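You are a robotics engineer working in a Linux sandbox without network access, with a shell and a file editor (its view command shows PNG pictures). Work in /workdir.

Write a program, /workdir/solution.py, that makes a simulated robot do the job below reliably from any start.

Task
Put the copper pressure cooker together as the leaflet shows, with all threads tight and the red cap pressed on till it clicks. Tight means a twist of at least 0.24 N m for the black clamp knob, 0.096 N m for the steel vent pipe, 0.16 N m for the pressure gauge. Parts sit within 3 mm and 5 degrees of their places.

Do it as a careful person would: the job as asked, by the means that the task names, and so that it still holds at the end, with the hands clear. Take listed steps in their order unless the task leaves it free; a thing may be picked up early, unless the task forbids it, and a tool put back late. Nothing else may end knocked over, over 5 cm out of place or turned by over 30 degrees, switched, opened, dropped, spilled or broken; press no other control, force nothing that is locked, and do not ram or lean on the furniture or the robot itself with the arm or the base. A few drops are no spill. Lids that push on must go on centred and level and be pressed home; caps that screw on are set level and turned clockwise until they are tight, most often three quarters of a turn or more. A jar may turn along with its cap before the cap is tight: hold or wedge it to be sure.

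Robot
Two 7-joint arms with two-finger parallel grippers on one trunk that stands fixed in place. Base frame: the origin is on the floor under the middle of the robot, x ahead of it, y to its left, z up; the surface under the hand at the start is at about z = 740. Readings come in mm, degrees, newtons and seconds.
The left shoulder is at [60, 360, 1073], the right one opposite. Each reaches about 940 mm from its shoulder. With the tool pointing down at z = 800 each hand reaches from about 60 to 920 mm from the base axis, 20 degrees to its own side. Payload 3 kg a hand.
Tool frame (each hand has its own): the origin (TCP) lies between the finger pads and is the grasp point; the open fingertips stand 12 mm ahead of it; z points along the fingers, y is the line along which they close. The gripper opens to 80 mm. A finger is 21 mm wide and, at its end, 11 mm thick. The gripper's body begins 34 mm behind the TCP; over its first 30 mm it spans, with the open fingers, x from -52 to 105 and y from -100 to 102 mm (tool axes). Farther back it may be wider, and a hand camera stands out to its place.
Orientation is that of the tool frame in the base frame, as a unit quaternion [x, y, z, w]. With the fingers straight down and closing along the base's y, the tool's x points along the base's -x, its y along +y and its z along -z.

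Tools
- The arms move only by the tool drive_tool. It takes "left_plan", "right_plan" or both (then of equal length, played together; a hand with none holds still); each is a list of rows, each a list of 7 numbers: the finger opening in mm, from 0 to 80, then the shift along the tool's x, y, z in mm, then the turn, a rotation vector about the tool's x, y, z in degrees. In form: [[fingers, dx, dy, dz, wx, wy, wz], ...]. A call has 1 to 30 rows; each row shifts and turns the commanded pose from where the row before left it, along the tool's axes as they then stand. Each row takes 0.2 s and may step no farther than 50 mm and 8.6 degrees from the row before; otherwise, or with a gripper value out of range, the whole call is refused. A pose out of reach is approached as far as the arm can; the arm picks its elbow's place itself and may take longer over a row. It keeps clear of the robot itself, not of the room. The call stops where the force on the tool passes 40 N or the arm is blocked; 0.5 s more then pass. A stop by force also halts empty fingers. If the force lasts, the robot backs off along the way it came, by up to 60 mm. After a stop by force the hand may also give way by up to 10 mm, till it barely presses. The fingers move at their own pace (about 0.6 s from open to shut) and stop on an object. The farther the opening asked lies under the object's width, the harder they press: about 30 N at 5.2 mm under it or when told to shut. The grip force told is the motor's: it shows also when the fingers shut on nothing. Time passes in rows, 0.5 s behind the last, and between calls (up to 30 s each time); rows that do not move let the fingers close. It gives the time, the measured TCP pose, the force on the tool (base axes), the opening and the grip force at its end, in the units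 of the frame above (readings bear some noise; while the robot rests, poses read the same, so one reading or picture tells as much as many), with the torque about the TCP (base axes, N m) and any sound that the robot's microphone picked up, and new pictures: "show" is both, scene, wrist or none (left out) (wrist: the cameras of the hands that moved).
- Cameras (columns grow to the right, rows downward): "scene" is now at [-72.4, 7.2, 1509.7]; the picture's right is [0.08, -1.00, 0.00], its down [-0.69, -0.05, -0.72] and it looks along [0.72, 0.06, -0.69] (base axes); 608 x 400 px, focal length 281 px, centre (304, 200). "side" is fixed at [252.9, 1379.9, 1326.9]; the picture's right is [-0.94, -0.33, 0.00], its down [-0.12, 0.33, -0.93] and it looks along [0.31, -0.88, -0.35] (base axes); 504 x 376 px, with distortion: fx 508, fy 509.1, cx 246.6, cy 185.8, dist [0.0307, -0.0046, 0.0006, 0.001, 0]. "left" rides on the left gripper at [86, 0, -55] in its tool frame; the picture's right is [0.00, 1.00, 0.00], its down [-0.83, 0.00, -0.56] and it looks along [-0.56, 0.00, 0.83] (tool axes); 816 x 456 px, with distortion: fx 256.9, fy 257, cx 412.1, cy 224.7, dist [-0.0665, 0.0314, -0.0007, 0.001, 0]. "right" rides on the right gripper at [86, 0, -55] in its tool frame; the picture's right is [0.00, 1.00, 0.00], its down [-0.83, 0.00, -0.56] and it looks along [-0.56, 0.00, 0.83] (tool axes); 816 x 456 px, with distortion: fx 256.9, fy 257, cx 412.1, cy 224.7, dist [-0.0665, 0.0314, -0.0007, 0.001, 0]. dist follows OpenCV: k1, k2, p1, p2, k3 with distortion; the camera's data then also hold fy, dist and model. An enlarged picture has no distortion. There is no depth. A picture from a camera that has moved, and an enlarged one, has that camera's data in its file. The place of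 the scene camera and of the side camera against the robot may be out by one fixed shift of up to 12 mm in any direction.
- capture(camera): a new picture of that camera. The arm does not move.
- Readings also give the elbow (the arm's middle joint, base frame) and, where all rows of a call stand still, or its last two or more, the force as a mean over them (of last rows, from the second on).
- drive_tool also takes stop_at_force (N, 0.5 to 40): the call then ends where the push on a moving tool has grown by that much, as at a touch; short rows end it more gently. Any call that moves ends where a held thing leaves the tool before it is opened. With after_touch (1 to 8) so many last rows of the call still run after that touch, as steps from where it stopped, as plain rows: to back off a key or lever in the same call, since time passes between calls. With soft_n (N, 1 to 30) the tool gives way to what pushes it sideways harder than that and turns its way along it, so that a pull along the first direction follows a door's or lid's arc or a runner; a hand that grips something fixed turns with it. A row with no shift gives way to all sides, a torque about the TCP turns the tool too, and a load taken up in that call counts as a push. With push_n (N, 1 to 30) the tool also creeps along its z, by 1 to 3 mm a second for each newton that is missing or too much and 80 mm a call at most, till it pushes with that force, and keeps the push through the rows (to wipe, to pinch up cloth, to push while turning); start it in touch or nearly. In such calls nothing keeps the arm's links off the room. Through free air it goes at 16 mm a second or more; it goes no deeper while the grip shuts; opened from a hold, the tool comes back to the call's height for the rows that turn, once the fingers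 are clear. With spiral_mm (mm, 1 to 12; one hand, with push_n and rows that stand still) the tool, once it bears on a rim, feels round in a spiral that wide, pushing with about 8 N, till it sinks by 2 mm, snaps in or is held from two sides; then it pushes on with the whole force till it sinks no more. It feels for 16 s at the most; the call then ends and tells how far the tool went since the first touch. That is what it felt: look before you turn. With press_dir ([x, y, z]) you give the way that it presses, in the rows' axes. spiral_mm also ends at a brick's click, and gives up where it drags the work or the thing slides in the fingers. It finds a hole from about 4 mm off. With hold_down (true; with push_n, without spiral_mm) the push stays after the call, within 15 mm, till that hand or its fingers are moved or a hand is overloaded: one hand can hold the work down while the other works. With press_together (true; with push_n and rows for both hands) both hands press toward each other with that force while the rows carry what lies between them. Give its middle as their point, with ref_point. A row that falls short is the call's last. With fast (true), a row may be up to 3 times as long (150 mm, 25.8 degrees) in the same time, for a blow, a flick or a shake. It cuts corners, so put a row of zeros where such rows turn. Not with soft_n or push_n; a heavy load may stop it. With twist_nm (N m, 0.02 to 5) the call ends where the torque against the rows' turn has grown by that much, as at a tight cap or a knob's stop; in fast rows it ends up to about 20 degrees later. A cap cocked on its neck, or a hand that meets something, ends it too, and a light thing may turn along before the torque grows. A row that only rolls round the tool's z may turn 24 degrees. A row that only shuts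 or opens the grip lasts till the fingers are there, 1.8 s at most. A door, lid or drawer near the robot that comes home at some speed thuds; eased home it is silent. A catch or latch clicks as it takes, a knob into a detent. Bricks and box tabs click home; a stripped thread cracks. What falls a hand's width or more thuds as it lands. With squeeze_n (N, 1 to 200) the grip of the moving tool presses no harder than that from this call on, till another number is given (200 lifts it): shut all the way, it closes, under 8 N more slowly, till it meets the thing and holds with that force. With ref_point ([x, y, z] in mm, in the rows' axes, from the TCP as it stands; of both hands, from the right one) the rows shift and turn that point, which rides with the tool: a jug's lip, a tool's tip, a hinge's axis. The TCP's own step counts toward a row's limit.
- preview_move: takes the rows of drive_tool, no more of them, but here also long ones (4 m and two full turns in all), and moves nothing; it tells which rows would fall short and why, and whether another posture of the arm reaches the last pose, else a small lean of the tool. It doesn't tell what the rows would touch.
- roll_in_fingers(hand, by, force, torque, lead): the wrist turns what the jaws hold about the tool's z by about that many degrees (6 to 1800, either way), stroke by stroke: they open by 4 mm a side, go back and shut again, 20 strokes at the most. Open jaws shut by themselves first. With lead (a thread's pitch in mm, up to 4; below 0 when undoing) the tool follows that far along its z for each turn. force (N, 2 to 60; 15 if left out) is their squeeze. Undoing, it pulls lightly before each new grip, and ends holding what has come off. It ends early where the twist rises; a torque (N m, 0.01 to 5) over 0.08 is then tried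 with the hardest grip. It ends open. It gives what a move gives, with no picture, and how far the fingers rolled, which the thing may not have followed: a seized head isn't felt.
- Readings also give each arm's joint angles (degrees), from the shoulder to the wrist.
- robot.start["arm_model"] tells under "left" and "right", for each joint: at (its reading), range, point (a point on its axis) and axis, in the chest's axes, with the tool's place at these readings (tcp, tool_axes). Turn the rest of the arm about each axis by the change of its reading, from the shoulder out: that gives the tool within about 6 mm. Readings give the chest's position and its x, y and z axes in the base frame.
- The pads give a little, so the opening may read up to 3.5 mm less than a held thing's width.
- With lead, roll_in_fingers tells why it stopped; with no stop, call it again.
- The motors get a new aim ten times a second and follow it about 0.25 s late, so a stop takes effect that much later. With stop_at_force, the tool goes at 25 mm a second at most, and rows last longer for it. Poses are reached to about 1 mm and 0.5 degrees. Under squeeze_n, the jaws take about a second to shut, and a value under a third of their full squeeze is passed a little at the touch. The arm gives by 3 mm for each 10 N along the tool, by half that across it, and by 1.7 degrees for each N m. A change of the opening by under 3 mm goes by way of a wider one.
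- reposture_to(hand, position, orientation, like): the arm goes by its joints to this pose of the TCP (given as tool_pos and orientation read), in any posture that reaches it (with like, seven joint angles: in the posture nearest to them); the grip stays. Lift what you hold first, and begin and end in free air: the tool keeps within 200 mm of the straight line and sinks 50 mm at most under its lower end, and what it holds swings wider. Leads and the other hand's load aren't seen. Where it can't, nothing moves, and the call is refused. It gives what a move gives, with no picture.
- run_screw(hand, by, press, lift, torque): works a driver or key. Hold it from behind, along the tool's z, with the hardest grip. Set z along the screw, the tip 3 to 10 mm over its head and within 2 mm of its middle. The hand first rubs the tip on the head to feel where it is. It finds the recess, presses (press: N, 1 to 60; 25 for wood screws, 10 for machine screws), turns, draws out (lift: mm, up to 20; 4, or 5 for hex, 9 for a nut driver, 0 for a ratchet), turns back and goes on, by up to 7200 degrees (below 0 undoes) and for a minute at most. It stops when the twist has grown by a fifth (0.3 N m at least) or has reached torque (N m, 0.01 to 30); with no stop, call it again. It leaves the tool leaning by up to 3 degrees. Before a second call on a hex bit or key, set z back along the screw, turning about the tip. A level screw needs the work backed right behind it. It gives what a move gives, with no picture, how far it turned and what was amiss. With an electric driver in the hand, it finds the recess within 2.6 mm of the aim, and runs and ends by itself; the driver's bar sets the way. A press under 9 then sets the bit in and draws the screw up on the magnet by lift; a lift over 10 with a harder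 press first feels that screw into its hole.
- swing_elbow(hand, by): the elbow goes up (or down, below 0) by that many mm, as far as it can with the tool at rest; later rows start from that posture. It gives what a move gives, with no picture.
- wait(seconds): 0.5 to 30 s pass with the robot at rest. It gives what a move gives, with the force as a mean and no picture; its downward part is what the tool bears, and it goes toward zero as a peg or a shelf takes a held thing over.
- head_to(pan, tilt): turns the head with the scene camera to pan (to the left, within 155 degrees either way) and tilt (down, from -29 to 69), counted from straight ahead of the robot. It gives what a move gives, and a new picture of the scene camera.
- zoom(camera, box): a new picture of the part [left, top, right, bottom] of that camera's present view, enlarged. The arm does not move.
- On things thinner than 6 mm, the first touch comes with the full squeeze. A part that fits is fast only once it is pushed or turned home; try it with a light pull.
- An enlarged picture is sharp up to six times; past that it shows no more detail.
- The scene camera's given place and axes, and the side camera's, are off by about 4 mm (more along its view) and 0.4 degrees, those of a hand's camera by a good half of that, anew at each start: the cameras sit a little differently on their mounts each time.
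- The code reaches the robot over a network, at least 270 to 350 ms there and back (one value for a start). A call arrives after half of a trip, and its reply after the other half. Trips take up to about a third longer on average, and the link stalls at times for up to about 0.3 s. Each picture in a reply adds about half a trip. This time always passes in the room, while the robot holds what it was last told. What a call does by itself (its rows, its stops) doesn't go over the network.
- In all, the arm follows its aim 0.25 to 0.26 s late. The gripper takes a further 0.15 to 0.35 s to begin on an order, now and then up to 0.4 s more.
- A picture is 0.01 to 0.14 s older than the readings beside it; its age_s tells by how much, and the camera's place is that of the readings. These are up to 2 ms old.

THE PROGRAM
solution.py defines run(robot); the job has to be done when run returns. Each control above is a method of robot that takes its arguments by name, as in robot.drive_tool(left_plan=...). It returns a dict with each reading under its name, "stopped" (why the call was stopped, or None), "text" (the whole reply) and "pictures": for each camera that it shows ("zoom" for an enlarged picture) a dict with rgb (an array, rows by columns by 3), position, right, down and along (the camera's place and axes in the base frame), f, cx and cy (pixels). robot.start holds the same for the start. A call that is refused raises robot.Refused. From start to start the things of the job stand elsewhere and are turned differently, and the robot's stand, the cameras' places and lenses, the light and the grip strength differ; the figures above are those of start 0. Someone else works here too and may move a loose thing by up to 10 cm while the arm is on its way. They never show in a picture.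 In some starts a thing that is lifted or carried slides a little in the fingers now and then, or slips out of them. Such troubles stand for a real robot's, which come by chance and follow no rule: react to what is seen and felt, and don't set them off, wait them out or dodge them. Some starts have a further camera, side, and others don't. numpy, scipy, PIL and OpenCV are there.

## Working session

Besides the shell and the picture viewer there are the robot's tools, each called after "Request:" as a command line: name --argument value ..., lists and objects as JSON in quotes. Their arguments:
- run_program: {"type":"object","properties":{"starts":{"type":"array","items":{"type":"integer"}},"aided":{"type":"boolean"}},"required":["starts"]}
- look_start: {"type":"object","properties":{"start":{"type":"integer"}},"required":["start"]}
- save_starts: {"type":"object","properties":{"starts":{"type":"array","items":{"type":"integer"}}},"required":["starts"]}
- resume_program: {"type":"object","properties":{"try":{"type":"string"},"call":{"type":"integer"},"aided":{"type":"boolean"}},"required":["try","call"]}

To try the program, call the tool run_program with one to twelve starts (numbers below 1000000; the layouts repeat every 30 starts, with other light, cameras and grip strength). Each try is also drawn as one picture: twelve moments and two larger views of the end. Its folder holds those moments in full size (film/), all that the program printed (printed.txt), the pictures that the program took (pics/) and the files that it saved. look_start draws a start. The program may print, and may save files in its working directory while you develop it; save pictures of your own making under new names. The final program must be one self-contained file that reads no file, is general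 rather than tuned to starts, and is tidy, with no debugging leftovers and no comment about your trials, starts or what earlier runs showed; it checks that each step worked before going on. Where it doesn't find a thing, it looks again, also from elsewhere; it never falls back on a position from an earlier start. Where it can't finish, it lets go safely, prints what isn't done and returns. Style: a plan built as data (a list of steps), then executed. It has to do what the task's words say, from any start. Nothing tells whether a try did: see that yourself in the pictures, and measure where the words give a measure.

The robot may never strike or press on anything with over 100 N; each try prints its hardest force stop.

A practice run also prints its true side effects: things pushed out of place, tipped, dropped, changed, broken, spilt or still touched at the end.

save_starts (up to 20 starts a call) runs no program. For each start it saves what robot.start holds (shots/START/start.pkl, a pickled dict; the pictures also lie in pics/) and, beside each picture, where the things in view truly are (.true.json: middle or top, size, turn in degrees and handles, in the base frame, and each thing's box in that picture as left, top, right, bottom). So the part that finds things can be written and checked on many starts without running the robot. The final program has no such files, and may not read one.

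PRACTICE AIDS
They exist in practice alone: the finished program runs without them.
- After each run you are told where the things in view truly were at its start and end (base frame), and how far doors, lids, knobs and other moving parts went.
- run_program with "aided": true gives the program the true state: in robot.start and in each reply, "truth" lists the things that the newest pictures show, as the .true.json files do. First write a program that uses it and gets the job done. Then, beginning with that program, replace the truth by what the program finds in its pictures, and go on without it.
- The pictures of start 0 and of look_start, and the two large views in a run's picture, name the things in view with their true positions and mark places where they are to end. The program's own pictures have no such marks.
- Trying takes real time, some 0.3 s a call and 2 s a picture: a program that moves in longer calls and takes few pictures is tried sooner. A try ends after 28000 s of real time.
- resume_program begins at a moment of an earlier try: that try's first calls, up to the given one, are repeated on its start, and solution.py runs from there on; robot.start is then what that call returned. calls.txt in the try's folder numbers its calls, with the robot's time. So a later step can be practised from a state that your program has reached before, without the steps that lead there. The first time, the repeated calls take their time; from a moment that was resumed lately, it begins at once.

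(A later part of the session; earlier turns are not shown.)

```bash
cd /workdir && ls && wc -l src/*.py dev/*.py && cat src/a_geometry.py src/b_solids.py
```

```text
__pycache__
dev
pics
runs
shots
solution.py
src
start0
v
   111 src/a_geometry.py
   197 src/b_solids.py
   153 src/c_vision.py
   196 src/d_arm.py
    93 src/e_camera.py
   105 src/f_parts.py
   113 src/g_cell.py
    72 dev/cal0.py
    46 dev/cal1.py
    21 dev/cal2.py
    26 dev/cal3.py
    34 dev/data.py
    18 dev/e1.py
    42 dev/e2.py
    34 dev/e3.py
    29 dev/e4.py
    43 dev/e5.py
    19 dev/e6.py
    15 dev/e7.py
    23 dev/e8.py
    18 dev/fing.py
    32 dev/fing2.py
    64 dev/lib0.py
     8 dev/lm.py
    15 dev/m1.py
    35 dev/m2.py
    11 dev/m3.py
    58 dev/meas.py
    12 dev/mont.py
   968 dev/sol.py
     9 dev/t1.py
    39 dev/tune.py
     8 dev/util.py
    71 dev/x.py
  2738 total
"""Assembles the pressure cooker as its leaflet shows.

Every part has a small solid model that is fitted to the edges in the hand cameras' pictures, on the
table, in the fingers and at its place. Grasps are searched for reach and clearance. The job is the
list PLAN at the end of the file; each step is checked before the next one begins.

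Units are mm, degrees, N and N m. A pose is a 4 x 4 matrix, in the base frame unless named otherwise.
"""
import itertools
from dataclasses import dataclass, field

import cv2
import numpy as np
from scipy import ndimage
from scipy.spatial.transform import Rotation


class Trouble(Exception):
    """Something did not go as planned."""


# ---------------------------------------------------------------------------------------------
# Poses
# ---------------------------------------------------------------------------------------------

X, Y, Z = np.eye(3)


def unit(v):
    v = np.asarray(v, float)
    return v / np.maximum(np.linalg.norm(v, axis=-1, keepdims=True), 1e-9)


def frame(rotation=np.eye(3), position=(0, 0, 0)):
    pose = np.eye(4)
    pose[:3, :3], pose[:3, 3] = rotation, position
    return pose


def shift(*offset):
    return frame(position=np.ravel(offset))


def turn(vector, about=(0, 0, 0)):
    """The turn by a rotation vector about a point."""
    rotation = Rotation.from_rotvec(np.asarray(vector, float), degrees=True).as_matrix()
    return frame(rotation, about - rotation @ np.asarray(about, float))


def turn_of(pose):
    return Rotation.from_matrix(pose[..., :3, :3]).as_rotvec(degrees=True)


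def inverse(pose):
    return np.linalg.inv(pose)


def place_of(pose):
    return pose[..., :3, 3].copy()


def axis_of(pose):
    return pose[..., :3, 2].copy()


def carry(pose, points):
    """Points moved by a pose, or by each of a stack of poses."""
    points = np.asarray(points, float)
    moved = points.reshape(-1, 3) @ np.swapaxes(pose[..., :3, :3], -1, -2) + pose[..., None, :3, 3]
    return moved.reshape(pose.shape[:-2] + points.shape)


def angle_between(a, b):
    return np.degrees(np.arccos(np.clip(np.sum(unit(a) * unit(b), axis=-1), -1, 1)))


def swing(a, b, about=(0, 0, 0)):
    """The least turn that takes direction a to direction b."""
    normal = np.cross(a, b)
    if np.linalg.norm(normal) < 1e-6:
        normal = np.cross(a, X if abs(unit(a)[0]) < 0.9 else Y)
    return turn(unit(normal) * angle_between(a, b), about)


def wrap(angle, period=360.0):
    return (angle + period / 2) % period - period / 2


def heading(v):
    return np.degrees(np.arctan2(v[..., 1], v[..., 0]))


def toward(angle):
    angle = np.radians(angle)
    return np.stack([np.cos(angle), np.sin(angle), np.zeros_like(angle)], axis=-1)


def flat_distance(a, b):
    return np.linalg.norm((np.asarray(a) - b)[..., :2], axis=-1)


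def standing(position, yaw=0.0):
    return shift(position) @ turn(Z * yaw)


FINGERS_DOWN = turn(Y * 180)


def hand_pose(position, yaw=0.0, lean=0.0):
    """Fingers down, the camera behind them as seen along yaw; lean tips the fingers away from it."""
    return standing(position, yaw) @ turn(-Y * lean) @ FINGERS_DOWN


# ---------------------------------------------------------------------------------------------
# Solids: their outlines as a camera sees them, what they hide, and how far points are from them
# ---------------------------------------------------------------------------------------------

def polygon_distance(corners, points):
    """Distance of plane points from a closed polygon, negative inside."""
    start = corners[:, None]
    side = np.roll(corners, -1, axis=0)[:, None] - start
    offset = points[None] - start
    along = np.clip((offset * side).sum(-1) / (side * side).sum(-1), 0, 1)
    distance = np.linalg.norm(offset - along[..., None] * side, axis=-1).min(axis=0)
    straddles = (offset[..., 1] >= 0) != (offset[..., 1] >= side[..., 1])
    left = (side[..., 0] * offset[..., 1] - side[..., 1] * offset[..., 0]) * side[..., 1] > 0
    return np.where((straddles & left).sum(axis=0) % 2, -distance, distance)


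class Lathe:
    """A turned solid. The profile of (radius, height) runs anticlockwise; creases are its sharp corners."""

    def __init__(self, profile, creases=(), at=(0, 0)):
        self.profile, self.creases = np.array(profile, float), set(creases)
        self.centre = np.array([*at, 0.0])
        self.sides = np.roll(self.profile, -1, axis=0) - self.profile
        self.normals = unit(self.sides[:, ::-1] * [1, -1])
        radius = self.profile[:, 0].max()
        self.box = self.centre + [[-radius, -radius, self.profile[:, 1].min()], [radius, radius, self.profile[:, 1].max()]]

    def outline(self, eye, spacing):
        """Points of the edges that face the eye, with their directions and outward normals."""
        eye = eye - self.centre
        found = []
        for i, (radius, height) in enumerate(self.profile):
            before, after = self.normals[i - 1], self.normals[i]
            if radius > 0:
                out = toward(np.linspace(0, 360, int(np.clip(6.3 * radius / spacing, 14, 240)), endpoint=False))
                seen = [n[0] * (out @ eye - radius) + n[1] * (eye[2] - height) > 0 for n in (before, after)]
                convex = before[0] * after[1] - before[1] * after[0] > 0
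                out = out[(seen[0] != seen[1]) & convex | seen[0] & seen[1] & (i in self.creases)]
                normal = unit(before + after)
                found.append((out * radius + Z * height, np.cross(Z, out), out * normal[0] + Z * normal[1]))
            length = np.linalg.norm(self.sides[i])
            if after[0] > 0.2 and length > 1.5:
                cosine = (radius - after[1] * (eye[2] - height) / after[0]) / max(np.hypot(*eye[:2]), 1e-6)
                if abs(cosine) < 1:
                    count = int(np.ceil(length / spacing))
                    r, z = (self.profile[i] + np.outer((np.arange(count) + 0.5) / count, self.sides[i])).T
                    for out in toward(heading(eye) + np.degrees(np.arccos(cosine)) * np.array([1, -1])):
                        found.append((np.outer(r, out) + np.outer(z, Z),
                                      np.tile(unit(out * self.sides[i, 0] + Z * self.sides[i, 1]), (count, 1)),
                                      np.tile(out * after[0] + Z * after[1], (count, 1))))
        points, directions, normals = map(np.concatenate, zip(*found))
        return points + self.centre, directions, normals

    def hides(self, points, eye):
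        start, ray = (points - self.centre)[None], (eye - points)[None]
        (r, z), (dr, dz) = self.profile.T[..., None], self.sides.T[..., None]
        dz = np.where(np.abs(dz) < 0.01, 0.01, dz)
        r_start, r_ray = r + dr / dz * (start[..., 2] - z), dr / dz * ray[..., 2]
        a = (ray[..., :2] ** 2).sum(-1) - r_ray ** 2
        b = (start[..., :2] * ray[..., :2]).sum(-1) - r_start * r_ray
        c = (start[..., :2] ** 2).sum(-1) - r_start ** 2
        square = b * b - a * c
        hidden = np.zeros(len(points), bool)
        for sign in (1, -1):
            t = (-b + sign * np.sqrt(square.clip(0))) / np.where(np.abs(a) < 1e-9, 1e-9, a)
            along = (start[..., 2] + t * ray[..., 2] - z) / dz
            hidden |= ((square > 0) & (t > 0) & (t < 1) & (along >= 0) & (along <= 1)).any(axis=0)
        return hidden

    def distance(self, points):
        points = points - self.centre
        return polygon_distance(self.profile, np.c_[np.hypot(points[:, 0], points[:, 1]) + 1e-6, points[:, 2]])

    def surface(self, spacing):
        rings = []
        for corner, side in zip(self.profile, self.sides):
            count = int(np.ceil(np.linalg.norm(side) / spacing))
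            for r, z in corner + np.outer(np.arange(count) / count, side):
                if r > 0:
                    rings.append(toward(np.linspace(0, 360, max(8, int(6.3 * r / spacing)), endpoint=False)) * r + Z * z)
        return np.concatenate(rings) + self.centre


class Prism:
    """A plane polygon, anticlockwise, drawn out from one height to another."""

    def __init__(self, corners, bottom, top, creases=True):
        self.corners, self.levels, self.creases = np.array(corners, float), (bottom, top), creases
        self.sides = np.roll(self.corners, -1, axis=0) - self.corners
        self.normals = np.c_[unit(self.sides[:, ::-1] * [1, -1]), np.zeros(len(self.sides))]
        self.box = np.array([[*self.corners.min(axis=0), bottom], [*self.corners.max(axis=0), top]])

    def rim(self, spacing):
        """Points round the polygon, with the number of the side that each lies on."""
        counts = np.ceil(np.linalg.norm(self.sides, axis=1) / spacing).astype(int)
        side = np.repeat(np.arange(len(counts)), counts)
        along = np.concatenate([(np.arange(count) + 0.5) / count for count in counts])
        return np.c_[self.corners[side] + self.sides[side] * along[:, None], np.zeros(len(side))], side

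    def outline(self, eye, spacing):
        rim, side = self.rim(spacing)
        wall_seen = ((eye[:2] - self.corners) * self.normals[:, :2]).sum(-1) > 0
        found = []
        for level, up in zip(self.levels, (-1, 1)):
            end_seen = up * (eye[2] - level) > 0
            keep = (wall_seen[side] != end_seen) | wall_seen[side] & end_seen & self.creases
            normals = self.normals[side[keep]]
            found.append((rim[keep] + Z * level, np.cross(Z, normals), unit(normals + up * Z)))
        count = int(np.ceil(np.ptp(self.levels) / spacing))
        heights = self.levels[0] + np.ptp(self.levels) * (np.arange(count) + 0.5) / count
        for i in np.flatnonzero(wall_seen != np.roll(wall_seen, 1)):
            if np.cross(self.normals[i - 1], self.normals[i])[2] > 0:
                found.append((np.c_[np.tile(self.corners[i], (count, 1)), heights], np.tile(Z, (count, 1)),
                              np.tile(unit(self.normals[i - 1] + self.normals[i]), (count, 1))))
        return tuple(map(np.concatenate, zip(*found)))

    def hides(self, points, eye):
        ray = eye - points
        offset, side = self.corners[:, None] - points[None, :, :2], self.sides[:, None]
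        cross = ray[:, 0] * side[..., 1] - ray[:, 1] * side[..., 0]
        cross = np.where(np.abs(cross) < 1e-9, 1e-9, cross)
        t = (offset[..., 0] * side[..., 1] - offset[..., 1] * side[..., 0]) / cross
        along = (offset[..., 0] * ray[:, 1] - offset[..., 1] * ray[:, 0]) / cross
        height = points[:, 2] + t * ray[:, 2]
        hidden = ((t > 0) & (t < 1) & (along >= 0) & (along <= 1)
                  & (height > self.levels[0]) & (height < self.levels[1])).any(axis=0)
        for level in self.levels:
            t = (level - points[:, 2]) / np.where(np.abs(ray[:, 2]) < 1e-9, 1e-9, ray[:, 2])
            hidden |= (t > 0) & (t < 1) & (polygon_distance(self.corners, (points + t[:, None] * ray)[:, :2]) < 0)
        return hidden

    def distance(self, points):
        beside = polygon_distance(self.corners, points[:, :2])
        beyond = np.maximum(self.levels[0] - points[:, 2], points[:, 2] - self.levels[1])
        return np.hypot(beside.clip(0), beyond.clip(0)) + np.maximum(beside, beyond).clip(None, 0)

    def surface(self, spacing):
        rim, _ = self.rim(spacing)
        rim = np.r_[rim, np.c_[self.corners, np.zeros(len(self.corners))]]
        walls = [rim + Z * z for z in np.linspace(*self.levels, int(np.ceil(np.ptp(self.levels) / spacing)) + 1)]
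        grid = np.stack(np.meshgrid(*[np.arange(lo + spacing / 2, hi, spacing) for lo, hi in self.box.T[:2]]), -1).reshape(-1, 2)
        grid = grid[polygon_distance(self.corners, grid) < 0]
        return np.concatenate(walls + [np.c_[grid, np.full(len(grid), z)] for z in self.levels])


def block(xs, ys, zs, creases=True):
    (x0, x1), (y0, y1) = sorted(xs), sorted(ys)
    return Prism([(x0, y0), (x1, y0), (x1, y1), (x0, y1)], *zs, creases)


def cylinder(radius, bottom, top, at=(0, 0), creases=()):
    return Lathe([(0, bottom), (radius, bottom), (radius, top), (0, top)], creases, at)


class Shape:
    """A rigid set of solids. Unseen ones take up room but have no edges to go by."""

    def __init__(self, *solids, unseen=()):
        self.seen, self.solids = solids, (*solids, *unseen)
        corners = np.concatenate([solid.box for solid in self.solids])
        self.box = np.array([corners.min(axis=0), corners.max(axis=0)])
        self.middle, self.size = self.box.mean(axis=0), np.linalg.norm(np.ptp(self.box, axis=0))

    def outline(self, eye, spacing, framed):
        """The visible edge points with their directions and normals, all in the shape's own frame."""
        edges = [np.concatenate(kind) for kind in zip(*(solid.outline(eye, spacing) for solid in self.seen))]
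        points, directions, normals = np.array(edges)[:, framed(edges[0])]
        outside = points + 0.25 * normals
        visible = ~self.hides(outside, eye)
        if len(self.solids) > 1:
            visible &= self.distance(outside, within=1) > 0
        return points[visible], directions[visible], normals[visible]

    def hides(self, points, eye):
        hidden = np.zeros(len(points), bool)
        ray = eye - points
        ray = np.where(np.abs(ray) < 1e-9, 1e-9, ray)
        for solid in self.solids:
            ends = (solid.box[:, None] - points) / ray
            near = ~hidden & (ends.min(axis=0).max(axis=1).clip(0) <= ends.max(axis=0).min(axis=1).clip(None, 1))
            if near.any():
                hidden[near] = solid.hides(points[near], eye)
        return hidden

    def distance(self, points, within):
        """Signed distances of points from the shape, cut off at within."""
        distance = np.full(len(points), float(within))
        for solid in self.solids:
            near = ((points > solid.box[0] - within) & (points < solid.box[1] + within)).all(axis=1)
            if near.any():
                distance[near] = np.minimum(distance[near], solid.distance(points[near]))
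        return distance

    def surface(self, spacing):
        return np.concatenate([solid.surface(spacing) for solid in self.solids])
```

```bash
cd /workdir && cat src/c_vision.py src/d_arm.py
```

```text
# ---------------------------------------------------------------------------------------------
# Pictures, and fitting shapes to their edges
# ---------------------------------------------------------------------------------------------

def grain_of(tones, blur):
    across, down = (cv2.Sobel(tones, cv2.CV_32F, *order) * (blur / 8) for order in ((1, 0), (0, 1)))
    xx, yy, xy = (across * across).sum(-1), (down * down).sum(-1), (across * down).sum(-1)
    grain = np.stack([xx - yy, 2 * xy], axis=-1) / (xx + yy + 0.03 ** 2)[..., None]
    return cv2.GaussianBlur(grain, (0, 0), 0.6 * blur)


class View:
    """A picture with the poses of its camera and hand, and the things that stood before the lens."""

    def __init__(self, picture, camera, tool=None, blinds=()):
        self.rgb, self.camera, self.tool, self.blinds = picture["rgb"], camera, tool, list(blinds)
        self.eye = place_of(camera)
        self.focal = np.array([picture["f"], picture.get("fy", picture["f"])])
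        self.centre = np.array([picture["cx"], picture["cy"]]) - 0.5
        self.distortion = picture.get("dist", np.zeros(5))
        self.blurs = {}

    def project(self, points):
        local = (points - self.eye) @ self.camera[:3, :3]
        x, y = np.moveaxis((local[..., :2] / local[..., 2:].clip(1e-3)).clip(-3, 3), -1, 0)
        k1, k2, p1, p2, k3 = self.distortion
        square = x * x + y * y
        gain = 1 + square * (k1 + square * (k2 + square * k3))
        bent = np.stack([x * gain + 2 * p1 * x * y + p2 * (square + 2 * x * x),
                         y * gain + 2 * p2 * x * y + p1 * (square + 2 * y * y)], axis=-1)
        return bent * self.focal + self.centre

    def pixel_size(self, points):
        return ((points - self.eye) @ axis_of(self.camera)).clip(1e-3) / self.focal[0]

    def frames(self, points, margin=3):
        pixels = self.project(points)
        return ((pixels > margin) & (pixels < np.array(self.rgb.shape[1::-1]) - 1 - margin)).all(axis=-1)

    def sees(self, points, others=()):
        seen = self.frames(points)
        for shape, pose in (*self.blinds, *others):
            if seen.any():
                back = inverse(pose)
                seen[seen] = ~shape.hides(carry(back, points[seen]), carry(back, self.eye))
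        return seen

    def tones(self, blur):
        """The picture as log brightness and two log colour ratios, which shade changes little."""
        blur = 2 ** (np.round(2 * np.log2(max(blur, 0.7))) / 2)
        if blur not in self.blurs:
            red, green, blue = np.moveaxis(np.log(self.rgb.astype(np.float32) + 20), -1, 0)
            tones = np.stack([(red + green + blue) / 3, 2 * (red - green), 2 * (green - blue)], axis=-1)
            self.blurs[blur] = cv2.GaussianBlur(tones, (0, 0), blur)
        return self.blurs[blur]

    def grain(self, blur):
        """Per pixel, how clearly an edge runs there and in which way, as a vector of twice its angle."""
        return grain_of(self.tones(max(0.6 * blur, 0.7)), blur)

    def sample(self, image, points):
        pixels = self.project(points).astype(np.float32)
        flat = pixels.reshape(-1, 2)
        flat = np.resize(flat, (-(-len(flat) // 1024), 1024, 2))
        values = cv2.remap(image, flat, None, cv2.INTER_LINEAR, borderMode=cv2.BORDER_REPLICATE)
        return values.reshape(-1, *image.shape[2:])[:pixels.size // 2].reshape(*pixels.shape[:-1], *image.shape[2:])

    def edges_near(self, points, directions, reach):
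        """For each point of an outline: the way across it, how far along that an edge lies, and its weight."""
        across = unit(np.cross(points - self.eye, directions))
        pixel = self.pixel_size(points)
        step = np.maximum(reach / 8, 0.45 * pixel)
        steps = np.arange(-9, 10)
        probes = (points[:, None, None] + (step[:, None] * steps)[..., None, None] * across[:, None, None]
                  + (step[:, None] * [-2, 0, 2])[:, None, :, None] * directions[:, None, None])
        profile = self.sample(self.tones(0.8 * np.median(step / pixel)), probes).mean(axis=2)
        slope = np.linalg.norm(profile[:, 2:] - profile[:, :-2], axis=-1)
        before, peak, after = slope[:, :-2], slope[:, 1:-1], slope[:, 2:]
        weight = peak ** 2 / (peak ** 2 + 0.06 ** 2)
        merit = ((peak > before) & (peak >= after)) * np.sqrt(peak) * weight * np.exp(-(steps[2:-2] / 7.0) ** 2)
        best = (np.arange(len(points)), merit.argmax(axis=1))
        fraction = 0.5 * (after - before)[best] / np.maximum((2 * peak - before - after)[best], 1e-6)
        return across, (steps[2:-2][best[1]] + fraction.clip(-0.5, 0.5)) * step, weight[best] * (merit[best] > 0)

    def match(self, points, directions, offsets, blur):
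        """How well an outline lies on edges after each of these shifts; blur is in mm."""
        run = unit(self.project(points + 0.1 * directions) - self.project(points))
        wanted = np.c_[run[:, 1] ** 2 - run[:, 0] ** 2, -2 * run[:, 0] * run[:, 1]]
        grain = self.grain(max(blur / np.median(self.pixel_size(points)), 1.0))
        moved = points + offsets[:, None]
        return ((self.sample(grain, moved) * wanted).sum(-1) * self.frames(moved)).mean(axis=1)

    def outline(self, shape, pose, others=(), spacing=None):
        """The points of a shape's edges that this picture shows, with their directions."""
        pixel = np.linalg.norm(carry(pose, shape.middle) - self.eye) / self.focal[0]
        spacing = spacing or np.clip(shape.size / 45, 2 * pixel, 12 * pixel)
        points, directions, normals = shape.outline(carry(inverse(pose), self.eye), spacing,
                                                    lambda edge: self.frames(carry(pose, edge)))
        seen = self.sees(carry(pose, points + 0.3 * normals), others)
        return carry(pose, points[seen]), directions[seen] @ pose[:3, :3].T


def align(outline, views, pose, centre, leeway, reaches):
    """Moves a pose till its outline lies on the views' edges.

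    The leeway tells by how much the first guess may be off, along and about the base axes; each reach
    is one round that looks so far for edges. Gives the pose and the share of the outline that has an edge.
    """
    stiffness = 1 / np.array(leeway, float) ** 2
    total, support = np.zeros(6), 0.0
    for reach in reaches:
        rows, offsets, weights, blurs = [], [], [], []
        for view in views:
            points, directions = outline(view, pose)
            if len(points) > 5:
                across, offset, weight = view.edges_near(points, directions, reach)
                rows.append(np.c_[across, np.radians(np.cross(points - centre, across))])
                offsets.append(offset)
                weights.append(weight)
                blurs.append(np.hypot(0.12, 0.5 * view.pixel_size(points)))
        if not rows:
            return pose, 0.0
        rows, offsets, weights, blurs = map(np.concatenate, (rows, offsets, weights, blurs))
        change = np.zeros(6)
        for width in (0.7, 0.5, 0.35, 0.25, 0.25):
            scale = np.maximum(blurs, width * reach)
            trust = weights / (1 + ((offsets - rows @ change) / scale) ** 2) ** 2 / (4 * scale ** 2)
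            change = np.linalg.solve(rows.T @ (trust[:, None] * rows) + np.diag(stiffness),
                                     rows.T @ (trust * offsets) - stiffness * total)
        support = float(np.mean(weights * (np.abs(offsets - rows @ change) < 2.2 * blurs)))
        pose = shift(change[:3]) @ turn(change[3:], centre) @ pose
        centre, total = centre + change[:3], total + change
    return pose, support


def reaches_from(first):
    return [*np.geomspace(first, 0.6, int(np.ceil(np.log(max(first, 0.7) / 0.6) / np.log(1.45))) + 1), 0.6]


def fit(shape, pose, views, leeway, reach=3.0, others=()):
    """The pose of a shape that suits the views best, and the share of its outline that they confirm."""
    return align(lambda view, now: view.outline(shape, now, others), views, pose,
                 carry(pose, shape.middle), leeway, reaches_from(reach))


def lattice(*steps):
    return np.stack(np.meshgrid(*steps, indexing="ij"), axis=-1).reshape(-1, len(steps)).astype(float)


def spread(half, step):
    return np.arange(-round(half / step), round(half / step) + 1) * step


# ---------------------------------------------------------------------------------------------
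# Arms
# ---------------------------------------------------------------------------------------------

OPEN, SHUT = 80.0, 0.0
ROWS_PER_CALL = 30


class Kinematics:
    """The joint model of one arm, for many poses at a time."""

    def __init__(self, model, chest):
        self.rest = np.array(model["at"], float)
        self.axes = unit(model["axis"]) @ chest[:3, :3].T
        self.points = carry(chest, model["point"])
        self.tool = chest @ frame(np.array(model["tool_axes"]).T, model["tcp"])
        self.limits = np.array(model["range"], float)
        self.shoulder = self.points[0]
        self.sense = np.sign(self.axes[0][2])
        self.rest_yaw = heading(-self.tool[:3, 0])
        self.rest_heading = heading(place_of(self.tool) - self.shoulder)

    def forward(self, joints):
        """Tool poses, and the axes and places of the joints."""
        pose = np.tile(np.eye(4), (len(joints), 1, 1))
        axes, points = [], []
        for axis, point, change in zip(self.axes, self.points, (joints - self.rest).T):
            axes.append(pose[:, :3, :3] @ axis)
            points.append(carry(pose, point))
            link = np.tile(np.eye(4), (len(joints), 1, 1))
            link[:, :3, :3] = Rotation.from_rotvec(np.outer(change, axis), degrees=True).as_matrix()
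            link[:, :3, 3] = point - link[:, :3, :3] @ point
            pose = pose @ link
        return pose @ self.tool, np.stack(axes, 1), np.stack(points, 1)

    def solve(self, poses):
        """Elbow-up joint angles for these poses, and by how many degrees each stays within range."""
        poses = np.reshape(poses, (-1, 4, 4))
        out = heading(place_of(poses) - 200 * axis_of(poses) - self.shoulder)
        joints = np.tile([0.0, 35, 0, 95, 0, 50, 0], (len(poses), 1))
        joints[:, 0] = self.sense * out
        middle = self.limits[6].mean()
        joints[:, 6] = middle + wrap(self.sense * (out - self.twist(poses)) - middle)
        for _ in range(25):
            now, axes, points = self.forward(joints)
            miss = np.concatenate([(place_of(poses) - place_of(now)) / 200,
                                   np.radians(turn_of(poses @ inverse(now))),
                                   -0.02 * np.radians(joints[:, 2:3])], axis=1)
            jacobian = np.zeros((len(poses), 7, 7))
            jacobian[:, :3] = np.cross(axes, place_of(now)[:, None] - points).transpose(0, 2, 1) / 200
            jacobian[:, 3:6] = axes.transpose(0, 2, 1)
            jacobian[:, 6, 2] = 0.02
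            normal = jacobian.transpose(0, 2, 1) @ jacobian + 2e-3 * np.eye(7)
            step = np.degrees(np.linalg.solve(normal, jacobian.transpose(0, 2, 1) @ miss[..., None])[..., 0])
            joints += step * np.minimum(1, 20 / np.abs(step).max(axis=1, keepdims=True).clip(1e-9))
            joints[:, 3] = np.maximum(joints[:, 3], 30)
        joints[:, 6] = middle + wrap(joints[:, 6] - middle)
        slack = np.minimum(joints - self.limits[:, 0], self.limits[:, 1] - joints)
        slack[:, 3] = np.minimum(slack[:, 3], joints[:, 3] - 33)
        slack[:, 2], slack[:, 4] = 55 - np.abs(joints[:, 2]), 90 - np.abs(joints[:, 4])
        reached = np.abs(miss[:, :6]).max(axis=1) < 0.005
        return joints, np.where(reached, slack.min(axis=1), -90.0)

    @staticmethod
    def twist(poses):
        """The yaw of a hand once its lean is taken out."""
        quaternion = Rotation.from_matrix((poses @ FINGERS_DOWN)[..., :3, :3]).as_quat()
        return wrap(2 * np.degrees(np.arctan2(quaternion[..., 2], quaternion[..., 3])))


class Link:
    """The robot's controls, with its newest readings kept at hand."""

    def __init__(self, robot):
        self.robot, self.readings = robot, dict(robot.start)

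    def call(self, control, **arguments):
        try:
            reply = getattr(self.robot, control)(**arguments)
        except self.robot.Refused as refusal:
            raise Trouble(f"{control} was refused: {refusal}") from None
        self.readings.update({key: value for key, value in reply.items() if key != "pictures"})
        return reply


class Arm:
    """One arm with its gripper."""

    def __init__(self, link, name):
        self.link, self.name = link, name
        start = link.readings
        chest = frame(np.array(start["chest axes"]).T, start["chest position"])
        self.kinematics = Kinematics(start["arm_model"][name], chest)
        self.side = np.sign(self.kinematics.shoulder[1])
        self.opening = OPEN
        self.aim = self.pose

    def reading(self, what):
        return np.array(self.link.readings[f"{self.name}_{what}"], float)

    @property
    def pose(self):
        return frame(Rotation.from_quat(self.reading("orientation")).as_matrix(), self.reading("tool_pos"))

    @property
    def width(self):
        return float(self.reading("grip_width"))

    @property
    def force(self):
        return self.reading("ft_force")

    def slack(self, poses):
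        return self.kinematics.solve(poses)[1]

    def within_reach(self, poses):
        """The poses, with those that are too far out drawn in toward the shoulder."""
        poses = np.array(poses)
        inward = unit((self.kinematics.shoulder - place_of(poses)) * [1, 1, 0])
        short = flat_distance(place_of(poses), self.kinematics.shoulder) > 600
        for _ in range(30):
            if short.any():
                short[short] = self.slack(poses[short]) < 1
                poses[short, :3, 3] += 6 * inward[short]
        return list(poses)

    def command(self, control, **arguments):
        """A control that moves the arm by itself."""
        reply = self.link.call(control, hand=self.name, **arguments)
        self.aim = self.pose
        return reply

    def follow(self, poses, **options):
        """Drives through the poses, one row each, and gives the last reply."""
        for first in range(0, len(poses), ROWS_PER_CALL):
            rows = []
            for pose in poses[first:first + ROWS_PER_CALL]:
                step = inverse(self.aim) @ pose
                rows.append([float(v) for v in (self.opening, *place_of(step), *turn_of(step))])
                self.aim = pose
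            reply = self.link.call("drive_tool", **{f"{self.name}_plan": rows}, **options)
            way, spin = place_of(self.pose) - place_of(self.aim), turn_of(self.pose @ inverse(self.aim))
            if reply["stopped"] or "push_n" in options or np.linalg.norm(way) > 5 or np.linalg.norm(spin) > 2:
                self.aim = self.pose
            elif np.linalg.norm(self.force) < 6:
                self.aim = shift(way / 3) @ turn(spin / 3, place_of(self.aim)) @ self.aim
            if "out of reach" in reply["text"]:
                self.aim = self.pose
                raise Trouble(f"the {self.name} hand fell short of its aim")
            if reply["stopped"]:
                break
        return reply

    def line(self, target, step=35.0, start=None):
        """Poses along the straight way to the target."""
        start = self.aim if start is None else start
        way, spin = place_of(target) - place_of(start), turn_of(target @ inverse(start))
        count = int(np.ceil(max(np.linalg.norm(way) / step, np.linalg.norm(spin) / 8, 1)))
        return [shift(way * t) @ turn(spin * t, place_of(start)) @ start for t in np.arange(1, count + 1) / count]

    def arc(self, start, target, step=40.0):
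        """Poses along a straight way on which the hand turns round the side that its last joint allows."""
        kinematics = self.kinematics
        ends = np.array([start, target])
        joints, _ = kinematics.solve(ends)
        twists = kinematics.twist(ends)
        expected = kinematics.sense * (np.diff(joints[:, 0]) - np.diff(joints[:, 6]))[0]
        spin = expected + wrap(twists[1] - twists[0] - expected)
        leans = [turn_of(swing(-Z, axis_of(end))) for end in ends]
        way = place_of(target) - place_of(start)
        angle = np.hypot(spin, np.linalg.norm(leans[1] - leans[0])) + 0.2 * np.linalg.norm(leans[1] - leans[0])
        count = int(np.ceil(max(np.linalg.norm(way) / step, angle / 7.5, 1)))
        return [shift(place_of(start) + way * t) @ turn(leans[0] * (1 - t) + leans[1] * t)
                @ turn(Z * (twists[0] + spin * t)) @ FINGERS_DOWN for t in np.arange(1, count + 1) / count]

    def move(self, target, step=35.0, **options):
        return self.follow(self.line(target, step) + [target], **options)

    def hold_still(self, rows=2, **options):
        return self.follow([self.aim] * rows, **options)

    def settle(self, target, within=0.6):
        """Nudges the aim till the hand reads as being at the target."""
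        for _ in range(5):
            way, spin = place_of(target) - place_of(self.pose), turn_of(target @ inverse(self.pose))
            way, spin = way * (np.abs(way) > within), spin * (np.abs(spin) > 0.5)
            if not way.any() and not spin.any():
                break
            aim = shift(way) @ turn(spin, place_of(self.aim)) @ self.aim
            self.follow(self.line(aim) + [aim])

    def set_fingers(self, opening, **options):
        self.opening = float(np.clip(opening, SHUT, OPEN))
        return self.hold_still(4, **options)
```

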